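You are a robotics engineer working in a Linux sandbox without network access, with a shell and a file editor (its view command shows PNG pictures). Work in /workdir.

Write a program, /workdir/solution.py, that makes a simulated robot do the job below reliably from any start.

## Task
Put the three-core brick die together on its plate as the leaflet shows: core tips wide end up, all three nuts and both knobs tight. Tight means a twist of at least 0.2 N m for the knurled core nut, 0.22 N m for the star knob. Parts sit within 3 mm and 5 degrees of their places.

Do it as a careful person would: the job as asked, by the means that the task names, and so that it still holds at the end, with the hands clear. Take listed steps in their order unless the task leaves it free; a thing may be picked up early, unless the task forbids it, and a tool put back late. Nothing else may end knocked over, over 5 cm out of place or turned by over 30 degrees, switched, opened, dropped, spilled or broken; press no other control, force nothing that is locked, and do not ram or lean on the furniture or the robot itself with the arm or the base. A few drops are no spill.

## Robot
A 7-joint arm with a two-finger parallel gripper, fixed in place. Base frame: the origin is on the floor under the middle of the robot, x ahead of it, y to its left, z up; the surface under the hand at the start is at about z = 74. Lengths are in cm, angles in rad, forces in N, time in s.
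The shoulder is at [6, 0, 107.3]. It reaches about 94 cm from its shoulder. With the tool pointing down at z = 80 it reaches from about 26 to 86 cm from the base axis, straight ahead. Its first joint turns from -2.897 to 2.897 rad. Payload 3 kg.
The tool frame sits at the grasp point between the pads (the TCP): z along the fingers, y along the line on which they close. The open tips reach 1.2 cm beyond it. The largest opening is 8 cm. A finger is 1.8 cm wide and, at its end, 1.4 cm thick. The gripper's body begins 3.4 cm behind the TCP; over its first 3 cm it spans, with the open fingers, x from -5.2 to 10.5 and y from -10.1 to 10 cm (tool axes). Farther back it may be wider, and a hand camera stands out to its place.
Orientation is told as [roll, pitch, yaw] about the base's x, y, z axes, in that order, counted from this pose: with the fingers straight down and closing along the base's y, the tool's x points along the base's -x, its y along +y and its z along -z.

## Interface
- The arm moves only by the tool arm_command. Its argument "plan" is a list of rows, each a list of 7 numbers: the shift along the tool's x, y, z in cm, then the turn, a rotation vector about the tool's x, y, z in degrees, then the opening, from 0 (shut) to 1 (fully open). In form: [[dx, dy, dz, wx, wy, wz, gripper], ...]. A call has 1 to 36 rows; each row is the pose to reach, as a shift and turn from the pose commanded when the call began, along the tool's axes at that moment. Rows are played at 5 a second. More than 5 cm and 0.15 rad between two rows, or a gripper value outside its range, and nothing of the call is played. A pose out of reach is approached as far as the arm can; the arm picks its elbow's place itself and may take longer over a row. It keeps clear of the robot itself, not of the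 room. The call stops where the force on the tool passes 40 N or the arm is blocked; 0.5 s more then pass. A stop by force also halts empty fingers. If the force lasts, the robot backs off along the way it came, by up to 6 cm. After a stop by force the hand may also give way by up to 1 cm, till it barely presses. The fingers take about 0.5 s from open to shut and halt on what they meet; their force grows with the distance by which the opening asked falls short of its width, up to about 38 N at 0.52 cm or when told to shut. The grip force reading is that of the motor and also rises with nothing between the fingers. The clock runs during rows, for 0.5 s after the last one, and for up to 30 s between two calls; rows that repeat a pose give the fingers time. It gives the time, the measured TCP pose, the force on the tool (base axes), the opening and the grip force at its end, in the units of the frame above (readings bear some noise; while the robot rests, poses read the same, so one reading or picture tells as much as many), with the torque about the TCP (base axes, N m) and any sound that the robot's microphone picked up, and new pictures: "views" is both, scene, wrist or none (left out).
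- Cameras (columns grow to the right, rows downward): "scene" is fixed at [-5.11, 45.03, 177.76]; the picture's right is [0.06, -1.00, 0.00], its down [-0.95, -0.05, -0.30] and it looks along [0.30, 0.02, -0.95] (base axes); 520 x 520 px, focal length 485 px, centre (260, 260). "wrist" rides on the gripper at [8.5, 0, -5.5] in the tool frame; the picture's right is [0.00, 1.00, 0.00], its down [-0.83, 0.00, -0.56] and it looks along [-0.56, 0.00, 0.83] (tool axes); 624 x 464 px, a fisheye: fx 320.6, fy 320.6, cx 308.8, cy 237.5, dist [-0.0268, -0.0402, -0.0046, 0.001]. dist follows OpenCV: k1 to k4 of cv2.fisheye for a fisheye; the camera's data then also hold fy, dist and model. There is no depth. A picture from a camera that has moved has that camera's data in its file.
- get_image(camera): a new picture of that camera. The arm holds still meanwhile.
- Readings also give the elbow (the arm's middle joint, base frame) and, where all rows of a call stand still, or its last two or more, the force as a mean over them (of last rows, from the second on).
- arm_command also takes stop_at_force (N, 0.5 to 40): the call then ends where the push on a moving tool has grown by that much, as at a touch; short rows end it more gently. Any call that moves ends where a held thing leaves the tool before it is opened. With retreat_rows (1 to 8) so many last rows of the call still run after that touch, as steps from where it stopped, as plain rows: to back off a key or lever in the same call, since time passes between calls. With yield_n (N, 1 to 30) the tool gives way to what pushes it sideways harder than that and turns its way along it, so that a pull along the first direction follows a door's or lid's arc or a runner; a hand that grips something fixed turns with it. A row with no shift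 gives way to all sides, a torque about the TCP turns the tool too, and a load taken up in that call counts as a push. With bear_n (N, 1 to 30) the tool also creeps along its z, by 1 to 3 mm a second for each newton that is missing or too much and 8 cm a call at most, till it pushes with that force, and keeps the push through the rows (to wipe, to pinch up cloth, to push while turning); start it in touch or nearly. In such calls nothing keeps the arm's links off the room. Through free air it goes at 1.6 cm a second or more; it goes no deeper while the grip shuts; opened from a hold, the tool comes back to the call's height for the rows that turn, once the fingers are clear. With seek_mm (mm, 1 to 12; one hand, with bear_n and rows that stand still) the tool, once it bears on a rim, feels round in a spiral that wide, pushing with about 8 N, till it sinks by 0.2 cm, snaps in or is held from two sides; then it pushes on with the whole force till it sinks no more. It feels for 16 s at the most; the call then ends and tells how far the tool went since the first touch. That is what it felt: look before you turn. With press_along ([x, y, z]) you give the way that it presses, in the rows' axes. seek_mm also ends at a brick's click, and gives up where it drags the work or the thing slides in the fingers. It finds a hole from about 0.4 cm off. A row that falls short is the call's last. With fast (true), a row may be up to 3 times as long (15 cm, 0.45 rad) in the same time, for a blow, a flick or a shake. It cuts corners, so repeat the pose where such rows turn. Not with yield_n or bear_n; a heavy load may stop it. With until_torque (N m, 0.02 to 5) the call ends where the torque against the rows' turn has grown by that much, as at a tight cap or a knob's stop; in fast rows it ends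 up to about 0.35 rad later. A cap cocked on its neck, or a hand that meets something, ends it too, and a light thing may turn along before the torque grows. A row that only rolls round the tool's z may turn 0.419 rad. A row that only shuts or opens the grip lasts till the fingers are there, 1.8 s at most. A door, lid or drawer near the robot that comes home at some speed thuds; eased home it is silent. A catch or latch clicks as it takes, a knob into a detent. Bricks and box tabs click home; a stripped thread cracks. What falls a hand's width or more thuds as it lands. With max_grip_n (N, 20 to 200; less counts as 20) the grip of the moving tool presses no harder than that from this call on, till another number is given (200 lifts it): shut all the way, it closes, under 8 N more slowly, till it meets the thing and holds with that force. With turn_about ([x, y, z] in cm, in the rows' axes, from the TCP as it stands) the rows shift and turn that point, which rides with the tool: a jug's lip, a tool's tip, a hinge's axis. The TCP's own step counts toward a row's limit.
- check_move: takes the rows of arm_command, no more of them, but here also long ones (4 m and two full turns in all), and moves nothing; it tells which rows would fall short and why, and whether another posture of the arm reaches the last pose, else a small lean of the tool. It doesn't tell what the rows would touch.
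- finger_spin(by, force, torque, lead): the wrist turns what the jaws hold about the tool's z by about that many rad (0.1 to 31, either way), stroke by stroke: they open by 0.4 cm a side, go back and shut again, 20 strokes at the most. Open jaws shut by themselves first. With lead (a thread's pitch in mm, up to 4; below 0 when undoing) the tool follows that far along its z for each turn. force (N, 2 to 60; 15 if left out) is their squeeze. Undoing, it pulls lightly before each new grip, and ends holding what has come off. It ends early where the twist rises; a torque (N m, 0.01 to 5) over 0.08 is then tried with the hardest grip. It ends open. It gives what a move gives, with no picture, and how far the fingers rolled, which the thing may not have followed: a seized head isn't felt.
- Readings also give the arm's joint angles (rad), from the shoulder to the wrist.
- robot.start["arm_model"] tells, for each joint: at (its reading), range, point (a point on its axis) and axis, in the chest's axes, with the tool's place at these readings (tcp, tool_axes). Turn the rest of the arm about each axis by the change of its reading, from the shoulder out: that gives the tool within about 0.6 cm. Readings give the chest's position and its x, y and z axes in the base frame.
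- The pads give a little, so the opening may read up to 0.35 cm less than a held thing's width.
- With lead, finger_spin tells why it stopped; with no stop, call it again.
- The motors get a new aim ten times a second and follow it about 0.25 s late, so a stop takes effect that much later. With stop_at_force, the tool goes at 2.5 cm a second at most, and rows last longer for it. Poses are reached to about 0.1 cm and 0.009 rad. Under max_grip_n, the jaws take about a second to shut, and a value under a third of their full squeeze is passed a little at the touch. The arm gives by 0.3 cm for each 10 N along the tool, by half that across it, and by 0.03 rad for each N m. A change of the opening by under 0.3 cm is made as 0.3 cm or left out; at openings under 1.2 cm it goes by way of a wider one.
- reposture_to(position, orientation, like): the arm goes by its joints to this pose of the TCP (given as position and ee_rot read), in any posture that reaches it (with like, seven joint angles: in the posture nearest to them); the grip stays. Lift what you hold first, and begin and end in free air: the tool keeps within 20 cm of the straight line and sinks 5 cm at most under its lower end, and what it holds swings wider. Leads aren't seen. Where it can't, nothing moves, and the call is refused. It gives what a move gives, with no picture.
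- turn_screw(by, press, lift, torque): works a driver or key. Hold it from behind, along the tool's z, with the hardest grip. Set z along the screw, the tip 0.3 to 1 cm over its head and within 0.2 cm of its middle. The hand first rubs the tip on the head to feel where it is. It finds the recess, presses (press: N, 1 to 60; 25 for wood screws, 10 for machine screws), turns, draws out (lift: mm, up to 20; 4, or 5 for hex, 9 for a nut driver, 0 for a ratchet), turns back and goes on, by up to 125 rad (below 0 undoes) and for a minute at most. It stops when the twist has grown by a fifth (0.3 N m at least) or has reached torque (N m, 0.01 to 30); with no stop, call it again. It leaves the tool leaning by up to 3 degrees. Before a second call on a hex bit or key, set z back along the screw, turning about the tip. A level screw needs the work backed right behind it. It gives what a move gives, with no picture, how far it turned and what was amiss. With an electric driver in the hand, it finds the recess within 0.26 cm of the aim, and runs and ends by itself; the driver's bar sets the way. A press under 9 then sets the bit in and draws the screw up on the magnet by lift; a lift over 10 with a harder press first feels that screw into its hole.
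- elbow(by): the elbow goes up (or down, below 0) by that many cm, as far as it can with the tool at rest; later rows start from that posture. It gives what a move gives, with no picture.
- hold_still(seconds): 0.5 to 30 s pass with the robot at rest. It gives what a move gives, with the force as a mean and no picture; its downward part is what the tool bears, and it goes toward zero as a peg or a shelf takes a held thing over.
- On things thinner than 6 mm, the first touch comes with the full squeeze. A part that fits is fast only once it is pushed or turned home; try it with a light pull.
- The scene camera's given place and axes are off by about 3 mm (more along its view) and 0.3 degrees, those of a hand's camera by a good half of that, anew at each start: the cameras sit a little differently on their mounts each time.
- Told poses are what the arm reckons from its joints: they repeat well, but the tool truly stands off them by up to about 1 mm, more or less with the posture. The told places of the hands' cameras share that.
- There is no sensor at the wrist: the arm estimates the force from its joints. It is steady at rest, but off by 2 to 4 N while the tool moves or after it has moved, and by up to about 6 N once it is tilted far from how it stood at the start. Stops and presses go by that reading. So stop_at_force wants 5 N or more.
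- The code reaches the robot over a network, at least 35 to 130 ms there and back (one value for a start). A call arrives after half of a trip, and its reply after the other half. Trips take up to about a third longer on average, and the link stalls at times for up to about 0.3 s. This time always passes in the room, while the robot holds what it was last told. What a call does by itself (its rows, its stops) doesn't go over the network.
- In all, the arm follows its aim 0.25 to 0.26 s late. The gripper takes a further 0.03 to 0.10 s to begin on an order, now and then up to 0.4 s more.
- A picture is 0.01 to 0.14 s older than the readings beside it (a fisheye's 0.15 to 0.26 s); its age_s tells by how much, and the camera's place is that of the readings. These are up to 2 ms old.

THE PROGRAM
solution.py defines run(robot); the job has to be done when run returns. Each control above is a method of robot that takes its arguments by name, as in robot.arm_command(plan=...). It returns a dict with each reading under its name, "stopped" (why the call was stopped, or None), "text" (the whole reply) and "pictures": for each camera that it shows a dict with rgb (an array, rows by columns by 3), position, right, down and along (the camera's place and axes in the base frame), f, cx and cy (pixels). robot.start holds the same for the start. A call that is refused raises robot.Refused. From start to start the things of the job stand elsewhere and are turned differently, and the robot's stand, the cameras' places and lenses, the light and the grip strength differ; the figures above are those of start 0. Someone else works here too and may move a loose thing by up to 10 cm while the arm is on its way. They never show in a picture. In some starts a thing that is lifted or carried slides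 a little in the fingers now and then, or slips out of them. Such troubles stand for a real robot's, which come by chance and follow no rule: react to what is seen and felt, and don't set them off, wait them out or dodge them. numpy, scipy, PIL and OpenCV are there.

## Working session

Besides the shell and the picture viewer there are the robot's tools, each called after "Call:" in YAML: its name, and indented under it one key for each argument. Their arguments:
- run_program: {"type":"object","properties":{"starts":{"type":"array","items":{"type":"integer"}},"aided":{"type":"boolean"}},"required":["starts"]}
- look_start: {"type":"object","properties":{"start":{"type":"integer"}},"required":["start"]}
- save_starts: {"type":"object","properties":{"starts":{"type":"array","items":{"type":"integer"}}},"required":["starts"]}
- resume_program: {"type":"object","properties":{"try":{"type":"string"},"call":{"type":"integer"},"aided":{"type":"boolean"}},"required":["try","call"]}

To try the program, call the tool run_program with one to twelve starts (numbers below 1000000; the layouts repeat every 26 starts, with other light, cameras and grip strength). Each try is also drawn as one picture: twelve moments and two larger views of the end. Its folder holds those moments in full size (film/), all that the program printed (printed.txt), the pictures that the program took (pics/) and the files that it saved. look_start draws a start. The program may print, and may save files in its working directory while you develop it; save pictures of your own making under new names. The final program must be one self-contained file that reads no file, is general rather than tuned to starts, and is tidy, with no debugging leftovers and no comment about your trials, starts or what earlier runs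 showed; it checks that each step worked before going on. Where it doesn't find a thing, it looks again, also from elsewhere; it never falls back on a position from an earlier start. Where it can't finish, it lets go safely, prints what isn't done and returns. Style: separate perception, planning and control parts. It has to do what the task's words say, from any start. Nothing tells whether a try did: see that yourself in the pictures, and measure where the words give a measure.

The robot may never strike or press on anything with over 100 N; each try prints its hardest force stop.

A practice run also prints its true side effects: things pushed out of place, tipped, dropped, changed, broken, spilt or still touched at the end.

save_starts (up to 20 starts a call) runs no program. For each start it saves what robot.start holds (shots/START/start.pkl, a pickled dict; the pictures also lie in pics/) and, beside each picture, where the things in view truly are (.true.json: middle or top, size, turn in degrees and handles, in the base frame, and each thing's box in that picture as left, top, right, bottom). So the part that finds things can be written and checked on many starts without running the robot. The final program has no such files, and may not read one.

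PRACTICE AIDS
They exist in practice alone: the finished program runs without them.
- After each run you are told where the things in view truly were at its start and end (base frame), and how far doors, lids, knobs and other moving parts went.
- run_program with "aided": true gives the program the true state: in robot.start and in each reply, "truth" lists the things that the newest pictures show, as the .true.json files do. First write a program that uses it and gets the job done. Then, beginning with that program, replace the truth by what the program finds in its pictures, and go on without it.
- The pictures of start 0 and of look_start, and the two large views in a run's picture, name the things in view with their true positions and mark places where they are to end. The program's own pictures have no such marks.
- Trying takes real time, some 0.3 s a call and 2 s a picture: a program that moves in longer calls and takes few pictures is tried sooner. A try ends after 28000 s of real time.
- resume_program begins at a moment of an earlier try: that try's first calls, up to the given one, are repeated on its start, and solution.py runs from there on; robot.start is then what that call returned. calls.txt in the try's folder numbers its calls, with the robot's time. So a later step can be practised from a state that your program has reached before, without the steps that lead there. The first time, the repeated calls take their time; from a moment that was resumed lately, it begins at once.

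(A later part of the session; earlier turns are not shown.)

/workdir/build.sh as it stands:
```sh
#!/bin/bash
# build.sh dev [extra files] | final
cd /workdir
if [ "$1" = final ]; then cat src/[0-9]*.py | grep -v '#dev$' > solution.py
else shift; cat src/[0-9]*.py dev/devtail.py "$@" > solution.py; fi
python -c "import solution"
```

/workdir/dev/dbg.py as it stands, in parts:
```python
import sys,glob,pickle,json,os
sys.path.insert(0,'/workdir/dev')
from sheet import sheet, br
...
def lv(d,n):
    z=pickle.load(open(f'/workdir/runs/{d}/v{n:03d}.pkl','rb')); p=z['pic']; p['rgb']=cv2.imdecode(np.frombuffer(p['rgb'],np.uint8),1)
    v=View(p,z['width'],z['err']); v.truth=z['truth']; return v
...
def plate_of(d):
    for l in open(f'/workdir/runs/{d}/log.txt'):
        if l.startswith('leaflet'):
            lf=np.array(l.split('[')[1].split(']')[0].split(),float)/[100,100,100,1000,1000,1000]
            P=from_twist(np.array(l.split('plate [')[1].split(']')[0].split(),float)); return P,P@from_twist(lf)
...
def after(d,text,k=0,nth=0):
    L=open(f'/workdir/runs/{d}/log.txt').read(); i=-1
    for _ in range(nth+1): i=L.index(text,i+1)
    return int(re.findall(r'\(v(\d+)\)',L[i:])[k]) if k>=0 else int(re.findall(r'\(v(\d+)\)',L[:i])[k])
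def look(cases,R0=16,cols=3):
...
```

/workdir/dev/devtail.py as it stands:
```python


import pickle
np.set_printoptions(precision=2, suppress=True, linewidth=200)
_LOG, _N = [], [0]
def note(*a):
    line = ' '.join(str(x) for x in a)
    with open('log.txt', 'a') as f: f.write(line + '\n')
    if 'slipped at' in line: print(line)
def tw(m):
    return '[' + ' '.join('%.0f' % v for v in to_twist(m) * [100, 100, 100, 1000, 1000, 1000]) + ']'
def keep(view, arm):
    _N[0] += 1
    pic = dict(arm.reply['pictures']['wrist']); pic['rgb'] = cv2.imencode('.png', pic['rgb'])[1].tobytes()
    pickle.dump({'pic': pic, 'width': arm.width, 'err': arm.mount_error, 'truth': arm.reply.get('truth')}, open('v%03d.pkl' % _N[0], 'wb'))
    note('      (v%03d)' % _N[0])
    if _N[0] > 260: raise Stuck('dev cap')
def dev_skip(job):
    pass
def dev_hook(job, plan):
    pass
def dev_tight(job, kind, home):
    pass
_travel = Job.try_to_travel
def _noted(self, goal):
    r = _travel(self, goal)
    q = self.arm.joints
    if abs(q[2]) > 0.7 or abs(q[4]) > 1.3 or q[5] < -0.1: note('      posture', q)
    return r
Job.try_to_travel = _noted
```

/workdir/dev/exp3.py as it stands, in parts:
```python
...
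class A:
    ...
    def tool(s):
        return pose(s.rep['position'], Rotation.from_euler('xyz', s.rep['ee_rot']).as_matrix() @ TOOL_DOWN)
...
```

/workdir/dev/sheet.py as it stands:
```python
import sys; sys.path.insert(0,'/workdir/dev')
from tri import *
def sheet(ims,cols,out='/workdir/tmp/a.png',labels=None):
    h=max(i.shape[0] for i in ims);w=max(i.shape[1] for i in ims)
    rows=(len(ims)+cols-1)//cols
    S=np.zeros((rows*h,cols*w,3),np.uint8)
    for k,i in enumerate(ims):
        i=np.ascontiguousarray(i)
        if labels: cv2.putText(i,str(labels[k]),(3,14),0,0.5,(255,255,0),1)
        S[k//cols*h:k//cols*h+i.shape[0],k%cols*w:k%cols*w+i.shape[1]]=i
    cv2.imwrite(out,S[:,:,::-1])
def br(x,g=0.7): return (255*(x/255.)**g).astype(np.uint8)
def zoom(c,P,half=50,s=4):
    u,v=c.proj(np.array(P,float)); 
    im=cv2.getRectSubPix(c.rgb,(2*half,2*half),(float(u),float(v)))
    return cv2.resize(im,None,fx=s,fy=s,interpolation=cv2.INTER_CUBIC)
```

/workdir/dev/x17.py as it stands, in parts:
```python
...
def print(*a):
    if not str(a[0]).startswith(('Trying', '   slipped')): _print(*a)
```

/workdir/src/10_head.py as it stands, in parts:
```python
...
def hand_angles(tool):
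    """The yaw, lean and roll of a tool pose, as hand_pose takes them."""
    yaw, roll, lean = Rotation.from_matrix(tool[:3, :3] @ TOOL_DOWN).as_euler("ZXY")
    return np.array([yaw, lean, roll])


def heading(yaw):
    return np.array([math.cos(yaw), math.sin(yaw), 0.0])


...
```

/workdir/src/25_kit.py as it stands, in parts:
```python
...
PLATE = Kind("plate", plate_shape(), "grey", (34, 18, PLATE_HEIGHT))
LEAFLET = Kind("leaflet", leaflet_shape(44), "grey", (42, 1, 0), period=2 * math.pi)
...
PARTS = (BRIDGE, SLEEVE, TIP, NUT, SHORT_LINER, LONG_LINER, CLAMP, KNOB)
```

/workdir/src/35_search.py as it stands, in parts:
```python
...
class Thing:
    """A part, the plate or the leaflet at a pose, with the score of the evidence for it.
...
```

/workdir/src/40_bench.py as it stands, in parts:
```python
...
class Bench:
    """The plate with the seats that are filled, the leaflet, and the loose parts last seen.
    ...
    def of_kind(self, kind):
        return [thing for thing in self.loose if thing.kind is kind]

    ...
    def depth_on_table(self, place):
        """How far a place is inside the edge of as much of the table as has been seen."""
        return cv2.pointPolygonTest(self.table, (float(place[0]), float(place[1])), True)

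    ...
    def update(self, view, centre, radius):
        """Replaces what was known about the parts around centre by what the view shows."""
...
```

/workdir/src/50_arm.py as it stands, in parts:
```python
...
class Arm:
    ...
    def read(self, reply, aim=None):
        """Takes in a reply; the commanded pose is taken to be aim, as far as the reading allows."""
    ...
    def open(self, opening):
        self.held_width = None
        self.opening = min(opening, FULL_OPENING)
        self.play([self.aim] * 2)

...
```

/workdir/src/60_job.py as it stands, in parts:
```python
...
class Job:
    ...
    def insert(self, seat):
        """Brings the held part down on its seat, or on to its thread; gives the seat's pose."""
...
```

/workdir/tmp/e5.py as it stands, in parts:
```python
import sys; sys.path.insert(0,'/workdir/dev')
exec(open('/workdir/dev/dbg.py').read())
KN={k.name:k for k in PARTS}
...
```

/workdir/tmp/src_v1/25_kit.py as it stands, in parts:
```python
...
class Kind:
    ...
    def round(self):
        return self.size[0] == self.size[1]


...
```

```bash
cd /workdir; cat > tmp/e6.py <<'P'
import sys; sys.path.insert(0,'/workdir/dev')
exec(open('/workdir/dev/dbg.py').read())
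for s in (79,84,90,95,100,94):
    d='034_start%d'%s
    L=open(f'/workdir/runs/{d}/log.txt').read(); seg=L[L.index('leaflet'):L.index('core bridge [')]
    ns=[int(x) for x in re.findall(r'\(v(\d+)\)',seg)][:4]
    P,Lf=plate_of(d); b=Bench(Thing(PLATE,P),Thing(LEAFLET,Lf))
    for n in ns:
        v=lv(d,n); b.update(v,v.tool[:3,3]+5*heading(hand_angles(v.tool)[0]),27)
    print(s,[len(b.of_kind(k)) for k in PARTS],'least depth %.1f'%min(b.depth_on_table(t.place) for t in b.loose), [round(b.depth_on_table(p),1) for p in ((-8.25,-62.43),(17.2,-19.59))] if s==90 else '')
P
timeout 550 python tmp/e6.py; ./build.sh dev
```

```text
79 [1, 3, 3, 3, 4, 2, 2, 2] least depth -0.5 
84 [1, 3, 3, 3, 4, 2, 2, 2] least depth -1.5 
90 [1, 3, 3, 3, 4, 1, 2, 2] least depth 3.5 [-9.7, -0.3]
95 [1, 3, 3, 3, 4, 2, 2, 2] least depth -9.4 
100 [1, 3, 3, 3, 4, 2, 2, 2] least depth -7.2 
94 [1, 3, 3, 3, 4, 2, 2, 2] least depth -6.1 
```

Call:
run_program:
  starts: [95,100,104,107,109,111,117,118,119,122,123,124]
  aided: true

```text
start 95: the program ran to its end; ended at 1696 s after 451 calls; force stops 0; side effects: none; picture: runs/035_start95/film.png
truly, at the start (base frame, cm): core bridge middle [22.6, 41.7, 77.1], turned -49.0 degrees; core sleeve middle [60.1, 19.0, 74.9], turned -157.0 degrees; core tip middle [33.4, 25.4, 75.1], turned -25.0 degrees; core sleeve middle [70.2, 43.7, 74.9], turned 5.0 degrees; core tip middle [50.9, 32.4, 75.1], turned -51.0 degrees; core sleeve middle [35.6, 20.8, 74.9], turned 34.0 degrees; core tip middle [60.6, 41.4, 75.1], turned 115.0 degrees; short liner middle [24.4, 82.2, 75.5], turned -31.0 degrees; short liner middle [6.9, 61.0, 75.5], turned 79.0 degrees; short liner middle [44.8, 58.6, 75.5], turned 126.0 degrees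; short liner middle [18.4, 70.0, 75.5], turned -32.0 degrees; long liner middle [-3.7, 55.5, 75.5], turned 124.0 degrees; clamp bar middle [39.4, 10.4, 74.5], turned -44.0 degrees; long liner middle [3.7, 73.9, 75.5], turned -139.0 degrees; clamp bar middle [16.5, 37.6, 74.5], turned -46.0 degrees; knurled core nut middle [51.9, 10.2, 74.6], turned 12.0 degrees
truly, at the end (base frame, cm): core bridge middle [34.3, 48.6, 78.0], turned -45.0 degrees; core sleeve middle [34.3, 48.6, 77.0], turned -157.0 degrees; core tip middle [29.3, 53.7, 79.0], turned -28.0 degrees; core sleeve middle [39.4, 43.4, 77.0], turned -25.0 degrees; core tip middle [34.3, 48.6, 79.0], turned -50.0 degrees; core sleeve middle [29.3, 53.6, 77.0], turned 3.0 degrees; core tip middle [39.4, 43.4, 79.0], turned 114.0 degrees; short liner middle [44.0, 48.7, 77.7], turned -45.0 degrees; short liner middle [34.3, 38.9, 77.7], turned 135.0 degrees; short liner middle [24.8, 48.5, 77.7], turned 135.0 degrees; short liner middle [34.6, 58.2, 77.7], turned -45.0 degrees; long liner middle [24.8, 58.2, 77.7], turned 45.0 degrees; clamp bar middle [29.5, 43.7, 79.7], turned 135.0 degrees; long liner middle [44.0, 38.9, 77.7], turned -135.0 degrees; clamp bar middle [39.2, 53.4, 79.7], turned -45.0 degrees; knurled core nut middle [29.3, 53.7, 80.8], turned 10.0 degrees
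Trying again at the short liner: the short liner is not between the fingers.
Trying again at the long liner: the part slipped out of the fingers.
   slipped at 1189.3 [44.24 39.18 84.14] plate frame [13.67  0.2  10.14]
The die is assembled.

start 100: the program ran to its end; ended at 2012 s after 477 calls; force stops 0; side effects: none; picture: runs/035_start100/film.png
truly, at the start (base frame, cm): core bridge middle [38.0, 34.1, 77.1], turned -49.0 degrees; core sleeve middle [52.2, 58.6, 74.9], turned -57.0 degrees; core tip middle [61.9, 13.7, 75.1], turned 112.0 degrees; core sleeve middle [73.4, 12.4, 74.9], turned 91.0 degrees; core tip middle [66.2, 20.2, 75.1], turned -76.0 degrees; core sleeve middle [54.2, 53.8, 74.9], turned -160.0 degrees; core tip middle [63.3, 33.9, 75.1], turned -57.0 degrees; short liner middle [22.8, 59.2, 75.5], turned 119.0 degrees; short liner middle [14.8, 52.2, 75.5], turned -45.0 degrees; short liner middle [29.8, 69.1, 75.5], turned 4.0 degrees; short liner middle [34.7, 83.3, 75.5], turned 117.0 degrees; long liner middle [3.7, 54.3, 75.5], turned 153.0 degrees; clamp bar middle [29.0, 28.8, 74.5], turned -52.0 degrees; long liner middle [18.3, 54.0, 75.5], turned -45.0 degrees; clamp bar middle [32.5, 32.5, 74.5], turned -45.0 degrees; knurled core nut middle [68.8, 8.2, 74.6], turned -110.0 degrees
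truly, at the end (base frame, cm): core bridge middle [45.0, 45.1, 78.0], turned -45.0 degrees; core tip middle [39.9, 50.1, 79.0], turned 105.0 degrees; core tip middle [45.0, 45.1, 79.0], turned -65.0 degrees; core tip middle [50.1, 39.9, 79.0], turned 19.0 degrees; short liner middle [35.4, 44.9, 77.7], turned 135.0 degrees; short liner middle [54.6, 45.1, 77.7], turned -45.0 degrees; short liner middle [44.8, 35.4, 77.7], turned -45.0 degrees; short liner middle [45.2, 54.6, 77.7], turned 135.0 degrees; long liner middle [54.6, 35.4, 77.7], turned 45.0 degrees; clamp bar middle [40.2, 40.2, 79.7], turned -45.0 degrees; long liner middle [35.4, 54.7, 77.7], turned -135.0 degrees; clamp bar middle [49.9, 49.9, 79.7], turned -45.0 degrees; knurled core nut middle [39.9, 50.2, 80.8], turned -137.0 degrees; knurled core nut middle [45.0, 45.1, 80.8], turned -62.0 degrees; knurled core nut middle [50.1, 39.9, 80.8], turned -170.0 degrees; star knob middle [49.9, 49.9, 81.0], turned -12.0 degrees
Trying again at the short liner: the fingers did not shut on the short liner.
The die is assembled.

start 104: the program ran to its end; ended at 1684 s after 435 calls; force stops 0; side effects: none; picture: runs/035_start104/film.png
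truly, at the start (base frame, cm): core bridge middle [29.5, 43.1, 77.1], turned -46.0 degrees; core sleeve middle [59.0, 27.5, 74.9], turned 134.0 degrees; core tip middle [56.0, 37.8, 75.1], turned 156.0 degrees; core sleeve middle [58.6, 54.0, 74.9], turned 96.0 degrees; core tip middle [52.7, 26.4, 75.1], turned -63.0 degrees; core sleeve middle [70.3, 37.6, 74.9], turned -25.0 degrees; core tip middle [62.2, 44.3, 75.1], turned 128.0 degrees; short liner middle [14.1, 64.2, 75.5], turned -34.0 degrees; short liner middle [21.1, 71.0, 75.5], turned -37.0 degrees; short liner middle [22.7, 82.2, 75.5], turned -112.0 degrees; short liner middle [42.9, 65.6, 75.5], turned -31.0 degrees; long liner middle [6.6, 60.8, 75.5], turned -56.0 degrees; clamp bar middle [20.3, 36.1, 74.5], turned -46.0 degrees; long liner middle [-1.2, 59.2, 75.5], turned 145.0 degrees; clamp bar middle [23.5, 41.1, 74.5], turned -36.0 degrees; knurled core nut middle [40.8, 27.3, 74.6], turned 109.0 degrees
truly, at the end (base frame, cm): core bridge middle [38.0, 52.1, 78.0], turned -45.0 degrees; core tip middle [38.0, 52.1, 79.0], turned 152.0 degrees; core tip middle [32.9, 57.2, 79.0], turned -64.0 degrees; core tip middle [43.0, 47.0, 79.0], turned 126.0 degrees; short liner middle [37.9, 42.5, 77.7], turned -45.0 degrees; short liner middle [38.2, 61.7, 77.7], turned -45.0 degrees; short liner middle [47.6, 52.2, 77.7], turned -45.0 degrees; short liner middle [28.4, 52.0, 77.7], turned 135.0 degrees; long liner middle [47.6, 42.5, 77.7], turned -135.0 degrees; clamp bar middle [33.1, 47.3, 79.7], turned -45.0 degrees; long liner middle [28.4, 61.8, 77.7], turned 45.0 degrees; clamp bar middle [42.9, 56.9, 79.7], turned -45.0 degrees; knurled core nut middle [32.9, 57.2, 80.8], turned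 90.0 degrees; knurled core nut middle [38.0, 52.1, 80.8], turned 144.0 degrees; knurled core nut middle [43.0, 47.0, 80.8], turned -38.0 degrees; star knob middle [33.1, 47.2, 81.0], turned 143.0 degrees
The die is assembled.

start 107: the program ran to its end; ended at 1859 s after 499 calls; force stops 0; side effects: none; picture: runs/035_start107/film.png
truly, at the start (base frame, cm): core bridge middle [33.4, 45.2, 77.1], turned -47.0 degrees; core sleeve middle [67.6, 52.8, 74.9], turned 3.0 degrees; core tip middle [56.2, 19.1, 75.1], turned 140.0 degrees; core sleeve middle [40.2, 21.3, 74.9], turned 139.0 degrees; core tip middle [57.3, 36.0, 75.1], turned 33.0 degrees; core sleeve middle [63.0, 45.2, 74.9], turned -92.0 degrees; core tip middle [76.8, 50.5, 75.1], turned 153.0 degrees; short liner middle [15.2, 72.4, 75.5], turned -47.0 degrees; short liner middle [20.6, 74.0, 75.5], turned -47.0 degrees; short liner middle [21.0, 80.5, 75.5], turned -49.0 degrees; short liner middle [26.1, 85.5, 75.5], turned 150.0 degrees; long liner middle [9.2, 61.3, 75.5], turned -62.0 degrees; clamp bar middle [9.2, 52.5, 74.5], turned -45.0 degrees; long liner middle [12.0, 69.4, 75.5], turned -44.0 degrees; clamp bar middle [27.2, 44.1, 74.5], turned -40.0 degrees; knurled core nut middle [39.1, 27.9, 74.6], turned 102.0 degrees
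truly, at the end (base frame, cm): core bridge middle [41.5, 55.6, 78.0], turned -45.0 degrees; core tip middle [36.5, 60.7, 79.0], turned 136.0 degrees; core tip middle [41.5, 55.6, 79.0], turned 114.0 degrees; core tip middle [46.6, 50.5, 79.0], turned -31.0 degrees; short liner middle [41.4, 46.1, 77.7], turned -45.0 degrees; short liner middle [32.0, 55.5, 77.7], turned -45.0 degrees; short liner middle [41.7, 65.2, 77.7], turned -45.0 degrees; short liner middle [51.1, 55.7, 77.7], turned 135.0 degrees; long liner middle [31.9, 65.3, 77.7], turned -135.0 degrees; clamp bar middle [36.6, 50.8, 79.7], turned -45.0 degrees; long liner middle [51.1, 46.0, 77.7], turned -135.0 degrees; clamp bar middle [46.4, 60.5, 79.7], turned -45.0 degrees; knurled core nut middle [36.5, 60.7, 80.8], turned 82.0 degrees; knurled core nut middle [41.5, 55.6, 80.8], turned -108.0 degrees; knurled core nut middle [46.6, 50.5, 80.8], turned -175.0 degrees; star knob middle [46.4, 60.5, 81.0], turned -88.0 degrees
Trying again at the core tip: the part slipped out of the fingers.
   slipped at 272.0 [52.48 42.01 79.42] plate frame [17.37 -1.86  5.42]
The die is assembled.

start 109: the program ran to its end; ended at 1692 s after 432 calls; force stops 0; side effects: none; picture: runs/035_start109/film.png
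truly, at the start (base frame, cm): core bridge middle [25.8, 46.4, 77.1], turned -46.0 degrees; core sleeve middle [54.3, 54.2, 74.9], turned -26.0 degrees; core tip middle [54.1, 36.9, 75.1], turned -59.0 degrees; core sleeve middle [59.9, 28.4, 74.9], turned 59.0 degrees; core tip middle [54.6, 24.1, 75.1], turned -79.0 degrees; core sleeve middle [62.4, 31.9, 74.9], turned 149.0 degrees; core tip middle [60.3, 44.6, 75.1], turned -54.0 degrees; short liner middle [18.8, 67.8, 75.5], turned 134.0 degrees; short liner middle [28.2, 82.9, 75.5], turned 133.0 degrees; short liner middle [40.6, 70.6, 75.5], turned 135.0 degrees; short liner middle [21.1, 77.2, 75.5], turned -62.0 degrees; long liner middle [8.9, 61.5, 75.5], turned -162.0 degrees; clamp bar middle [17.4, 39.2, 74.5], turned 140.0 degrees; long liner middle [6.5, 73.8, 75.5], turned -130.0 degrees; clamp bar middle [24.2, 40.5, 74.5], turned -44.0 degrees; knurled core nut middle [47.0, 30.3, 74.6], turned -137.0 degrees
truly, at the end (base frame, cm): core bridge middle [37.9, 52.1, 78.0], turned -45.0 degrees; core tip middle [43.0, 47.0, 79.0], turned -88.0 degrees; core tip middle [32.9, 57.3, 79.0], turned -80.0 degrees; core tip middle [37.9, 52.2, 79.0], turned -57.0 degrees; short liner middle [38.2, 61.7, 77.7], turned 135.0 degrees; short liner middle [47.6, 52.3, 77.7], turned 135.0 degrees; short liner middle [28.4, 52.0, 77.7], turned 135.0 degrees; short liner middle [37.8, 42.5, 77.7], turned -45.0 degrees; long liner middle [28.4, 61.7, 77.7], turned 45.0 degrees; clamp bar middle [33.1, 47.3, 79.7], turned 135.0 degrees; long liner middle [47.6, 42.5, 77.7], turned -135.0 degrees; clamp bar middle [42.9, 57.0, 79.7], turned -45.0 degrees; knurled core nut middle [32.9, 57.3, 80.8], turned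 -171.0 degrees; knurled core nut middle [43.0, 47.0, 80.8], turned 100.0 degrees; knurled core nut middle [37.9, 52.1, 80.8], turned 131.0 degrees; star knob middle [33.1, 47.2, 81.0], turned -164.0 degrees
The die is assembled.

start 111: the program ran to its end; ended at 1660 s after 431 calls; force stops 0; side effects: none; picture: runs/035_start111/film.png
truly, at the start (base frame, cm): core bridge middle [29.9, 40.5, 77.1], turned -45.0 degrees; core sleeve middle [60.3, 38.6, 74.9], turned -103.0 degrees; core tip middle [54.8, 23.6, 75.1], turned 98.0 degrees; core sleeve middle [66.1, 25.9, 74.9], turned -59.0 degrees; core tip middle [68.0, 35.7, 75.1], turned -73.0 degrees; core sleeve middle [59.5, 53.0, 74.9], turned -125.0 degrees; core tip middle [75.5, 41.8, 75.1], turned -22.0 degrees; short liner middle [27.2, 64.7, 75.5], turned -142.0 degrees; short liner middle [18.4, 77.8, 75.5], turned -139.0 degrees; short liner middle [41.0, 68.8, 75.5], turned 158.0 degrees; short liner middle [26.8, 77.0, 75.5], turned -131.0 degrees; long liner middle [3.2, 59.4, 75.5], turned 158.0 degrees; clamp bar middle [24.5, 30.4, 74.5], turned -45.0 degrees; long liner middle [12.0, 60.4, 75.5], turned -41.0 degrees; clamp bar middle [26.6, 36.3, 74.5], turned -39.0 degrees; knurled core nut middle [46.7, 16.9, 74.6], turned 159.0 degrees
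truly, at the end (base frame, cm): core bridge middle [41.5, 48.6, 78.0], turned -45.0 degrees; core tip middle [36.4, 53.7, 79.0], turned 92.0 degrees; core tip middle [41.5, 48.6, 79.0], turned -74.0 degrees; core tip middle [46.6, 43.4, 79.0], turned -24.0 degrees; short liner middle [41.3, 39.0, 77.7], turned 135.0 degrees; short liner middle [41.6, 58.2, 77.7], turned -45.0 degrees; short liner middle [32.0, 48.4, 77.7], turned -45.0 degrees; short liner middle [51.1, 48.7, 77.7], turned -45.0 degrees; long liner middle [31.9, 58.2, 77.7], turned 45.0 degrees; clamp bar middle [36.6, 43.7, 79.7], turned -45.0 degrees; long liner middle [51.2, 39.0, 77.7], turned -135.0 degrees; clamp bar middle [46.4, 53.4, 79.7], turned -45.0 degrees; knurled core nut middle [36.4, 53.7, 80.8], turned 166.0 degrees; knurled core nut middle [41.5, 48.6, 80.8], turned -85.0 degrees; knurled core nut middle [46.6, 43.4, 80.8], turned -145.0 degrees; star knob middle [46.4, 53.5, 81.0], turned 143.0 degrees
The die is assembled.

start 117: the program ran to its end; ended at 1680 s after 441 calls; force stops 0; side effects: none; picture: runs/035_start117/film.png
truly, at the start (base frame, cm): core bridge middle [25.5, 38.5, 77.1], turned -44.0 degrees; core sleeve middle [67.8, 26.4, 74.9], turned 3.0 degrees; core tip middle [39.2, 24.2, 75.1], turned -25.0 degrees; core sleeve middle [45.2, 22.1, 74.9], turned 21.0 degrees; core tip middle [54.1, 41.1, 75.1], turned -70.0 degrees; core sleeve middle [63.8, 19.1, 74.9], turned 14.0 degrees; core tip middle [49.4, 30.3, 75.1], turned 58.0 degrees; short liner middle [6.4, 68.0, 75.5], turned -36.0 degrees; short liner middle [17.3, 79.9, 75.5], turned -15.0 degrees; short liner middle [11.5, 74.8, 75.5], turned -38.0 degrees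; short liner middle [46.6, 55.8, 75.5], turned 112.0 degrees; long liner middle [-0.6, 57.3, 75.5], turned -44.0 degrees; clamp bar middle [3.2, 46.4, 74.5], turned 130.0 degrees; long liner middle [-0.4, 68.4, 75.5], turned -44.0 degrees; clamp bar middle [19.6, 38.5, 74.5], turned -45.0 degrees; knurled core nut middle [40.8, 11.1, 74.6], turned 101.0 degrees
truly, at the end (base frame, cm): core bridge middle [30.9, 52.1, 78.0], turned -45.0 degrees; core tip middle [25.9, 57.2, 79.0], turned -27.0 degrees; core tip middle [36.0, 47.0, 79.0], turned -55.0 degrees; core tip middle [31.0, 52.0, 79.0], turned 74.0 degrees; short liner middle [31.1, 61.7, 77.7], turned -45.0 degrees; short liner middle [40.5, 52.2, 77.7], turned -45.0 degrees; short liner middle [30.8, 42.5, 77.7], turned -45.0 degrees; short liner middle [21.4, 51.9, 77.7], turned 135.0 degrees; long liner middle [40.5, 42.5, 77.7], turned -135.0 degrees; clamp bar middle [26.1, 47.2, 79.7], turned 135.0 degrees; long liner middle [21.3, 61.7, 77.7], turned -135.0 degrees; clamp bar middle [35.8, 56.9, 79.7], turned -45.0 degrees; knurled core nut middle [25.9, 57.2, 80.8], turned 109.0 degrees; knurled core nut middle [30.9, 52.1, 80.8], turned -78.0 degrees; knurled core nut middle [36.0, 46.9, 80.8], turned 9.0 degrees; star knob middle [35.8, 57.0, 81.0], turned -169.0 degrees
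The die is assembled.

start 118: the program ran to its end; ended at 1593 s after 413 calls; force stops 0; side effects: none; picture: runs/035_start118/film.png
truly, at the start (base frame, cm): core bridge middle [46.6, 19.2, 77.1], turned -88.0 degrees; core sleeve middle [58.5, -12.5, 74.9], turned 68.0 degrees; core tip middle [59.8, -0.5, 75.1], turned -101.0 degrees; core sleeve middle [35.8, -11.5, 74.9], turned 99.0 degrees; core tip middle [67.5, -3.7, 75.1], turned -58.0 degrees; core sleeve middle [40.5, -21.1, 74.9], turned 22.0 degrees; core tip middle [74.3, -8.7, 75.1], turned -36.0 degrees; short liner middle [57.9, 60.7, 75.5], turned -174.0 degrees; short liner middle [74.1, 50.1, 75.5], turned 45.0 degrees; short liner middle [65.0, 47.6, 75.5], turned -95.0 degrees; short liner middle [55.6, 43.9, 75.5], turned 28.0 degrees; long liner middle [44.2, 46.3, 75.5], turned -107.0 degrees; clamp bar middle [35.8, 15.8, 74.5], turned -83.0 degrees; long liner middle [35.5, 55.1, 75.5], turned -90.0 degrees; clamp bar middle [41.7, 18.8, 74.5], turned -89.0 degrees; knurled core nut middle [36.7, -16.6, 74.6], turned -20.0 degrees
truly, at the end (base frame, cm): core bridge middle [58.7, 20.0, 78.0], turned -90.0 degrees; core tip middle [58.6, 20.0, 79.0], turned -28.0 degrees; core tip middle [58.7, 27.3, 79.0], turned -44.0 degrees; core tip middle [58.7, 12.8, 79.0], turned -81.0 degrees; short liner middle [65.6, 26.6, 77.7], turned -90.0 degrees; short liner middle [65.6, 13.3, 77.7], turned 90.0 degrees; short liner middle [51.8, 13.3, 77.7], turned -90.0 degrees; short liner middle [51.8, 26.6, 77.7], turned 90.0 degrees; long liner middle [58.7, 33.6, 77.7], turned 180.0 degrees; clamp bar middle [51.8, 20.1, 79.7], turned -90.0 degrees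; long liner middle [58.7, 6.4, 77.7], turned -180.0 degrees; clamp bar middle [65.6, 20.0, 79.7], turned -90.0 degrees; knurled core nut middle [58.7, 27.2, 80.8], turned -39.0 degrees; knurled core nut middle [58.7, 20.0, 80.8], turned -104.0 degrees; knurled core nut middle [58.7, 12.8, 80.8], turned -66.0 degrees; star knob middle [65.6, 20.0, 81.0], turned 125.0 degrees
The die is assembled.

start 119: the program ran to its end; ended at 1613 s after 407 calls; force stops 0; side effects: none; picture: runs/035_start119/film.png
truly, at the start (base frame, cm): core bridge middle [29.5, 36.4, 77.1], turned -44.0 degrees; core sleeve middle [67.3, 26.5, 74.9], turned 1.0 degrees; core tip middle [57.9, 34.3, 75.1], turned -20.0 degrees; core sleeve middle [63.1, 40.5, 74.9], turned 45.0 degrees; core tip middle [62.6, 19.8, 75.1], turned -40.0 degrees; core sleeve middle [52.2, 7.7, 74.9], turned -66.0 degrees; core tip middle [70.3, 21.4, 75.1], turned 63.0 degrees; short liner middle [3.0, 48.2, 75.5], turned -62.0 degrees; short liner middle [19.5, 62.0, 75.5], turned -28.0 degrees; short liner middle [49.3, 52.1, 75.5], turned -59.0 degrees; short liner middle [27.1, 70.0, 75.5], turned -170.0 degrees; long liner middle [4.8, 55.0, 75.5], turned -49.0 degrees; clamp bar middle [19.5, 32.0, 74.5], turned -50.0 degrees; long liner middle [9.9, 55.8, 75.5], turned -45.0 degrees; clamp bar middle [29.7, 30.3, 74.5], turned -46.0 degrees; knurled core nut middle [34.2, 17.9, 74.6], turned -38.0 degrees
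truly, at the end (base frame, cm): core bridge middle [38.0, 45.0, 78.0], turned -45.0 degrees; core sleeve middle [43.0, 39.9, 77.0], turned -16.0 degrees; core tip middle [43.1, 39.9, 79.0], turned -59.0 degrees; core sleeve middle [38.0, 44.9, 77.0], turned 47.0 degrees; core tip middle [32.9, 50.1, 79.0], turned -40.0 degrees; core sleeve middle [33.0, 50.1, 77.0], turned -68.0 degrees; core tip middle [38.0, 44.9, 79.0], turned 62.0 degrees; short liner middle [37.9, 35.4, 77.7], turned -45.0 degrees; short liner middle [38.2, 54.6, 77.7], turned -45.0 degrees; short liner middle [28.5, 44.8, 77.7], turned -45.0 degrees; short liner middle [47.6, 45.2, 77.7], turned 135.0 degrees; long liner middle [28.4, 54.6, 77.7], turned -135.0 degrees; clamp bar middle [33.2, 40.1, 79.7], turned -45.0 degrees; long liner middle [47.7, 35.4, 77.7], turned -135.0 degrees; clamp bar middle [42.9, 49.9, 79.7], turned -45.0 degrees; knurled core nut middle [33.0, 50.1, 80.8], turned -61.0 degrees
The die is assembled.

start 122: the program ran to its end; ended at 1589 s after 402 calls; force stops 0; side effects: none; picture: runs/035_start122/film.png
truly, at the start (base frame, cm): core bridge middle [45.5, 16.6, 77.1], turned -95.0 degrees; core sleeve middle [81.7, -18.4, 74.9], turned -5.0 degrees; core tip middle [46.8, -14.8, 75.1], turned -65.0 degrees; core sleeve middle [62.8, -33.1, 74.9], turned -116.0 degrees; core tip middle [60.7, -7.5, 75.1], turned -87.0 degrees; core sleeve middle [57.6, -30.8, 74.9], turned 4.0 degrees; core tip middle [55.1, -8.4, 75.1], turned -116.0 degrees; short liner middle [52.2, 40.8, 75.5], turned -92.0 degrees; short liner middle [56.0, 45.8, 75.5], turned -89.0 degrees; short liner middle [59.9, 40.8, 75.5], turned -87.0 degrees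; short liner middle [72.3, 41.9, 75.5], turned -13.0 degrees; long liner middle [37.4, 44.6, 75.5], turned -94.0 degrees; clamp bar middle [34.2, 14.8, 74.5], turned -91.0 degrees; long liner middle [44.6, 42.0, 75.5], turned -106.0 degrees; clamp bar middle [41.0, 15.0, 74.5], turned -90.0 degrees; knurled core nut middle [45.5, -8.6, 74.6], turned -28.0 degrees
truly, at the end (base frame, cm): core bridge middle [58.7, 14.9, 78.0], turned -90.0 degrees; core tip middle [58.7, 22.1, 79.0], turned -51.0 degrees; core tip middle [58.6, 7.7, 79.0], turned -89.0 degrees; core tip middle [58.6, 14.9, 79.0], turned -119.0 degrees; short liner middle [51.8, 8.3, 77.7], turned -90.0 degrees; short liner middle [65.6, 21.6, 77.7], turned -90.0 degrees; short liner middle [65.5, 8.3, 77.7], turned -90.0 degrees; short liner middle [51.8, 21.6, 77.7], turned 90.0 degrees; long liner middle [58.6, 1.4, 77.7], turned 180.0 degrees; clamp bar middle [51.8, 14.9, 79.7], turned -90.0 degrees; long liner middle [58.7, 28.6, 77.7], turned -180.0 degrees; clamp bar middle [65.6, 15.0, 79.7], turned -90.0 degrees; knurled core nut middle [58.7, 22.1, 80.8], turned -30.0 degrees; knurled core nut middle [58.7, 14.9, 80.8], turned -110.0 degrees; knurled core nut middle [58.7, 7.7, 80.8], turned -85.0 degrees; star knob middle [51.8, 15.0, 81.0], turned 55.0 degrees
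The die is assembled.

start 123: the program ran to its end; ended at 1803 s after 460 calls; force stops 0; side effects: none; picture: runs/035_start123/film.png
truly, at the start (base frame, cm): core bridge middle [38.4, -19.5, 77.1], turned -136.0 degrees; core sleeve middle [18.0, -47.0, 74.9], turned -118.0 degrees; core tip middle [18.1, -39.9, 75.1], turned -32.0 degrees; core sleeve middle [41.5, -67.8, 74.9], turned -96.0 degrees; core tip middle [24.5, -53.1, 75.1], turned -150.0 degrees; core sleeve middle [25.2, -45.4, 74.9], turned -85.0 degrees; core tip middle [32.6, -61.2, 75.1], turned -10.0 degrees; short liner middle [61.2, -6.0, 75.5], turned -144.0 degrees; short liner middle [63.4, -11.1, 75.5], turned -143.0 degrees; short liner middle [75.7, -17.1, 75.5], turned 29.0 degrees; short liner middle [66.8, -28.2, 75.5], turned 48.0 degrees; long liner middle [49.4, 4.7, 75.5], turned -164.0 degrees; clamp bar middle [15.3, -26.8, 74.5], turned 43.0 degrees; long liner middle [59.0, 0.4, 75.5], turned 39.0 degrees; clamp bar middle [32.8, -18.2, 74.5], turned -135.0 degrees; knurled core nut middle [14.5, -35.3, 74.6], turned 175.0 degrees
truly, at the end (base frame, cm): core bridge middle [45.0, -30.9, 78.0], turned -135.0 degrees; core tip middle [50.1, -25.9, 79.0], turned -35.0 degrees; core tip middle [45.0, -30.9, 79.0], turned -155.0 degrees; core tip middle [39.8, -36.0, 79.0], turned -13.0 degrees; short liner middle [45.1, -40.5, 77.7], turned -135.0 degrees; short liner middle [54.6, -31.1, 77.7], turned -135.0 degrees; short liner middle [35.4, -30.8, 77.7], turned 45.0 degrees; short liner middle [44.9, -21.4, 77.7], turned 45.0 degrees; long liner middle [35.4, -40.5, 77.7], turned 135.0 degrees; clamp bar middle [40.2, -26.0, 79.7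], turned 45.0 degrees; long liner middle [54.7, -21.3, 77.7], turned -45.0 degrees; clamp bar middle [49.9, -35.8, 79.7], turned -135.0 degrees; knurled core nut middle [50.1, -25.9, 80.8], turned 167.0 degrees; knurled core nut middle [45.0, -30.9, 80.8], turned 177.0 degrees; knurled core nut middle [39.9, -36.0, 80.8], turned -129.0 degrees; star knob middle [40.2, -26.0, 81.0], turned 170.0 degrees
Trying again at the core sleeve: the core sleeve is not between the fingers.
The die is assembled.

start 124: the program ran to its end; ended at 1635 s after 417 calls; force stops 0; side effects: none; picture: runs/035_start124/film.png
truly, at the start (base frame, cm): core bridge middle [55.0, 49.0, 77.1], turned -44.0 degrees; core sleeve middle [79.1, 38.8, 74.9], turned -170.0 degrees; core tip middle [47.5, 18.0, 75.1], turned -162.0 degrees; core sleeve middle [42.8, 21.9, 74.9], turned -32.0 degrees; core tip middle [53.6, 15.4, 75.1], turned -115.0 degrees; core sleeve middle [31.1, 33.9, 74.9], turned 140.0 degrees; core tip middle [52.3, 23.8, 75.1], turned -67.0 degrees; short liner middle [10.5, 59.5, 75.5], turned -39.0 degrees; short liner middle [14.0, 62.9, 75.5], turned -46.0 degrees; short liner middle [17.2, 70.2, 75.5], turned -43.0 degrees; short liner middle [21.4, 74.5, 75.5], turned 115.0 degrees; long liner middle [1.9, 54.4, 75.5], turned 131.0 degrees; clamp bar middle [22.1, 29.1, 74.5], turned -45.0 degrees; long liner middle [10.3, 52.9, 75.5], turned -50.0 degrees; clamp bar middle [27.5, 30.2, 74.5], turned -41.0 degrees; knurled core nut middle [71.2, 9.6, 74.6], turned 154.0 degrees
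truly, at the end (base frame, cm): core bridge middle [38.0, 45.0, 78.0], turned -45.0 degrees; core tip middle [32.9, 50.1, 79.0], turned -158.0 degrees; core tip middle [38.0, 44.9, 79.0], turned -101.0 degrees; core tip middle [43.1, 39.8, 79.0], turned -67.0 degrees; short liner middle [47.6, 45.1, 77.7], turned -45.0 degrees; short liner middle [38.1, 54.6, 77.7], turned -45.0 degrees; short liner middle [37.9, 35.4, 77.7], turned -45.0 degrees; short liner middle [28.4, 44.9, 77.7], turned 135.0 degrees; long liner middle [28.4, 54.7, 77.7], turned 45.0 degrees; clamp bar middle [33.1, 40.1, 79.7], turned -45.0 degrees; long liner middle [47.7, 35.4, 77.7], turned -135.0 degrees; clamp bar middle [42.9, 49.9, 79.7], turned -45.0 degrees; knurled core nut middle [38.0, 45.0, 80.8], turned 134.0 degrees; knurled core nut middle [32.9, 50.1, 80.8], turned -64.0 degrees; knurled core nut middle [43.1, 39.9, 80.8], turned 112.0 degrees; star knob middle [42.9, 49.9, 81.0], turned -156.0 degrees
The die is assembled.
```

```bash
cd /workdir && ls && cat build.sh && wc -l src/* && cp -r src tmp/src_bak_2205 && ls tries 2>/dev/null | tail -30; cat dev/lg.sh
```

```text
build.sh
dev
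pics
runs
shots
solution.py
src
start0
tmp
#!/bin/bash
# build.sh dev [extra files] | final
cd /workdir
if [ "$1" = final ]; then cat src/[0-9]*.py | grep -v '#dev$' > solution.py
else shift; cat src/[0-9]*.py dev/devtail.py "$@" > solution.py; fi
python -c "import solution"
  100 src/10_head.py
  223 src/20_shapes.py
   81 src/25_kit.py
  214 src/30_vision.py
  337 src/35_search.py
  134 src/40_bench.py
  408 src/45_plan.py
  157 src/50_arm.py
  411 src/60_job.py
 2065 total
#!/bin/bash
# compact one-line-per-part log
python - "$@" <<'P'
import sys,re
for d in sys.argv[1:]:
    print('==',d); out=''
    for l in open(f'/workdir/runs/{d}/log.txt'):
        l=l.rstrip(); s=l.strip()
        if l[0]!=' ' and ' t ' in l and not l.startswith('SETBACK'):
            print(out); out=l.split('[')[0].replace('core ','').replace(' liner','L').strip()+' t'+l.split(' t ')[-1].split('.')[0]+':'
        elif s.startswith('SLID'): out+=' SLID('+s[5:]+')'
        elif s.startswith('down'): out+=' d'+s.split()[1]
        elif s.startswith('felt'): out+=' f'+s.split()[1]
        elif s.startswith('sits'): out+=' s'+s.split()[1]
        elif s.startswith('spin'): out+=' sp%.0f'%float(s.split()[2])+('T' if 'rose' in s else '('+s[-8:-4]+')' if 'N m' in s else '')
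        elif s.startswith('twist'): out+=' tw%s@%s%s'%(s.split()[1][1:],s.split()[2],s.split()[-1][0])
        elif s.startswith('Grip') and ' regrips 0' not in s: out+=' G(rest%s,%s)'%(s.split('rest ')[1][0],s.split('regrips ')[1][0])
        elif s.startswith('Push'): out+=' PUSH'
        elif s.startswith('aside'): out+=' ASIDE'+s.split('rest ')[1][0]
        elif s.startswith('seen None'): out+=' MOVED'
        elif s.startswith('SETBACK'): out+=' !'+s[8:70]
        elif '40 N' in s or 'passed its' in s: out+=' F40'
        elif s.startswith('slipped'): out+=' SLIP'
        elif s.startswith('survey'): out+=' S'
        elif s.startswith('X'): out+=' {'+s[2:]+'}'
    print(out)
P
```

```bash
cd /workdir && ls runs | grep '^035'; dev/lg.sh $(ls runs | grep '^035' | head -3); grep -h "torque" runs/035*/log.txt | head -100
```

```text
035_start100
035_start104
035_start107
035_start109
035_start111
035_start117
035_start118
035_start119
035_start122
035_start123
035_start124
035_start95
== 035_start100
 S S S
bridge t55: d-0.05 s0.76
sleeve t86: d-0.07 s0.83
sleeve t126: d-0.07 s0.80
sleeve t153: d-0.05 s0.72
tip t180: d-0.00 s0.75
tip t215: d-0.04 s0.68
tip t248: d1.39 f-0.26 s0.74
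nut t294: d-0.08 sp18 tw.3@1.20F sp18 tw.3@1.20F sp12 tw.3@0.37T tw.45@1.19F tw.3@1.20F sp4T tw.45@1.20F tw.3@1.20F sp15 tw.3@0.51T tw.45@1.19F tw.3@0.02T tw.45@1.19F s0.91
nut t769: d-0.01 sp18 tw.3@1.20F sp18 tw.3@0.54T tw.45@1.19F tw.3@1.19F sp15 tw.3@0.10T tw.45@1.18F tw.3@0.14T tw.45@1.19F s0.93
nut t1071: d-0.02 sp18 tw.3@1.20F sp18 tw.3@0.60T tw.45@0.32T tw.45@1.20F s0.92
shortL t1265: d-0.01 s0.94
shortL t1298: d-0.06 s0.95
shortL t1333: G(rest0,1) !the fingers did not shut on the short liner G(rest0,1) ASIDE0 SLID(0.16>0.78 [1 -1 48 -3 -9 -0]) ASIDE0 d-0.01 s0.97
shortL t1414: PUSH d-0.02 s0.94
longL t1472: d0.04 s0.95
longL t1503: d-0.07 s0.90
clamp bar t1544: d0.01 s0.92
clamp bar t1572: PUSH d0.00 s0.94
star knob t1619: d-0.07 sp18 tw.3@1.21F sp18 tw.3@0.71T tw.45@0.21T tw.45@0.26T s0.96
star knob t1817: d-0.03 sp18 tw.3@1.20F sp18 tw.3@0.74T tw.45@0.23T tw.45@0.28T s1.00
== 035_start104
 S S S
bridge t55: d-0.04 s0.69
sleeve t85: d0.02 s0.81
sleeve t122: d0.01 s0.83
sleeve t158: ASIDE0 ASIDE0 d3.24 f-0.05 s0.87
tip t218: d1.42 f0.04 s0.81
tip t262: d1.44 f-0.01 s0.78
tip t299: d1.47 f0.03 s0.75
nut t333: d0.04 sp18 tw.3@1.20F sp18 tw.3@0.94T tw.45@0.33T tw.45@0.39T s0.91
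nut t528: d0.01 sp18 tw.3@1.20F sp18 tw.3@1.06T tw.45@0.35T tw.45@1.20F s0.93
nut t737: d-0.04 sp18 tw.3@0.50T tw.45@1.20F tw.3@1.20F sp17T tw.45@0.32T tw.45@0.30T s0.94
shortL t947: d-0.03 s0.99
shortL t980: d0.02 s1.00
shortL t1015: d0.01 s1.00
shortL t1047: G(rest0,1) ASIDE0 ASIDE0 d0.00 s1.00
longL t1106: d-0.04 s0.93
longL t1141: d-0.01 s0.95
clamp bar t1177: d0.04 s0.93
clamp bar t1206: PUSH d-0.01 s0.98
star knob t1253: d0.00 sp18 tw.3@1.20F sp18 tw.3@0.84T tw.45@0.05T tw.45@0.04T s0.92
star knob t1456: d-0.06 sp18 tw.3@1.20F sp18 tw.3@1.20F sp0T tw.45@0.43T tw.45@1.15T s1.00
== 035_start107
 S S S
bridge t56: d-0.06 s0.79
sleeve t87: d0.01 s0.79
sleeve t124: d-0.01 s0.80
sleeve t156: G(rest0,1) ASIDE0 ASIDE0 d0.03 s0.83
tip t209: d1.38 f0.00 s0.78
tip t255: !the part slipped out of the fingers SLIP G(rest3,2) ASIDE2 ASIDE2 G(rest2,1) MOVED d1.45 f0.00 s0.74
tip t362: G(rest0,1) G(rest0,1) ASIDE0 ASIDE0 d1.40 f-0.07 s0.72
nut t434: d-0.04 sp17 tw.3@1.20F sp18 tw.3@1.20F sp0T tw.45@1.19F tw.3@0.08T tw.45@1.19F s0.87
nut t661: d0.00 sp18 tw.3@1.20F sp18 tw.3@1.03T tw.45@1.19F tw.3@0.02T tw.45@1.19F s0.86
nut t873: d0.01 sp18 tw.3@1.20F sp18 tw.3@1.20F sp0T tw.45@1.20F tw.3@0.03T tw.45@1.19F s0.97
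shortL t1091: d-0.02 s0.95
shortL t1125: SLID(0.17>0.87 [-6 -1 43 0 -1 -0]) d0.02 s0.99
shortL t1161: G(rest0,1) ASIDE0 ASIDE0 d0.00 s0.94
shortL t1220: G(rest0,1) ASIDE0 SLID(0.35>0.93 [-32 -0 58 -0 233 -0]) ASIDE0 SLID(0.36>0.84 [-6 -1 4 -0 104 -0]) ASIDE0 d-0.01 s0.99
longL t1287: SLID(0.61>0.77 [3 -1 4 2 -18 -2]) d-0.01 s0.86
longL t1320: SLID(0.68>0.80 [-1 -0 3 0 15 0]) d-0.01 s0.92
clamp bar t1358: d0.02 s0.99
clamp bar t1389: PUSH d0.00 s0.96
star knob t1428: d-0.02 sp18 tw.3@1.20F sp18 tw.3@0.74T tw.45@0.33T tw.45@0.39T s0.97
star knob t1628: d-0.04 sp18 tw.3@1.20F sp18 tw.3@1.20F sp0T tw.45@1.19F tw.3@0.13T tw.45@0.71T s1.00
      torque -0.010 -0.04
      torque 0.110 0.05
      torque -0.060 -0.03
      torque 0.020 0.14
      torque 0.140 0.12
      spin 624.6 4.049 4 [40.0, 50.15, 81.94] [0.002, 0.005, 1.033] 4.05 the twist at the wrist rose to the torque asked for
      torque 0.130 0.14
      torque 0.170 0.04
      torque 0.050 -0.06
      torque 0.180 0.02
      torque 0.010 0.02
      torque 0.170 0.1
      torque -0.010 0.02
      torque -0.040 -0.08
      torque 0.160 0.27
      torque 0.190 0.09
      torque -0.080 -0.15
      torque 0.210 0.19
      torque 0.000 -0.03
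      torque 0.090 0.18
      torque -0.040 -0.1
      torque -0.050 -0.02
      torque 0.010 -0.02
      torque 0.040 0.05
      torque 0.010 -0.15
      torque -0.110 -0.3
      torque -0.330 -0.41
      torque -0.130 -0.18
      torque -0.050 -0.24
      torque -0.120 -0.22
      torque -0.160 -0.22
      torque -0.320 -0.53
      torque 0.010 0.2
      torque -0.120 0.1
      torque -0.110 -0.01
      torque -0.030 0.08
      torque 0.000 0.2
      torque -0.100 -0.04
      torque 0.050 0.27
      torque 0.120 0.19
      torque 0.010 0.1
      torque -0.120 0.01
      torque -0.010 0.12
      spin 930.8 17.139 8 [43.08, 46.93, 81.66] [0.005, 0.009, 0.08] 4.03 the twist at the wrist rose to the torque asked for
      torque -0.060 0.08
      torque -0.030 -0.03
      torque 0.020 0.1
      torque -0.170 -0.02
      torque -0.320 -0.34
      torque -0.030 -0.08
      torque 0.030 0.05
      torque 0.140 0.14
      spin 1658.8 0.035 2 [42.9, 57.05, 82.13] [0.002, 0.0, 0.749] 5.18 the twist at the wrist rose to the torque asked for
      torque 0.050 0.24
      torque -0.160 -0.05
      torque 0.000 0.07
      torque 0.030 0.04
      spin 629.2 0.209 2 [36.39, 60.72, 82.05] [0.0, 0.0, 0.672] 3.91 the twist at the wrist rose to the torque asked for
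      torque 0.200 0.21
      torque -0.100 -0.12
      torque 0.280 0.32
      torque -0.010 -0.02
      torque -0.030 0.04
      torque 0.200 0.23
      torque -0.020 0.03
      torque 0.210 0.23
      torque -0.020 -0.04
      torque -0.020 -0.05
      spin 1059.4 0.489 2 [46.63, 50.51, 81.94] [0.0, 0.002, 1.384] 4.05 the twist at the wrist rose to the torque asked for
      torque 0.130 0.2
      torque 0.010 0.06
      torque 0.190 0.2
      torque 0.020 0.08
      torque -0.200 -0.16
      torque -0.240 -0.18
      torque -0.110 -0.06
      torque -0.030 0.05
      torque 0.010 0.0
      spin 1826.2 0.192 2 [46.39, 60.51, 82.22] [0.0, 0.002, 0.435] 5.19 the twist at the wrist rose to the torque asked for
      torque 0.330 0.36
      torque -0.350 -0.24
      torque 0.020 0.03
      torque 0.060 0.05
      torque 0.240 0.36
      spin 483.1 0.035 2 [32.83, 57.21, 82.06] [0.0, 0.004, 0.969] 3.88 the twist at the wrist rose to the torque asked for
      torque -0.150 -0.13
      torque -0.150 -0.16
      torque 0.000 -0.05
      torque -0.080 -0.09
      torque 0.350 0.44
      torque -0.040 0.01
      torque -0.080 -0.06
      torque -0.010 0.07
      torque -0.080 0.15
      torque -0.150 -0.06
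      torque 0.050 0.19
      torque -0.080 0.07
      torque -0.180 -0.03
      torque -0.010 0.16
      torque -0.100 0.0
```

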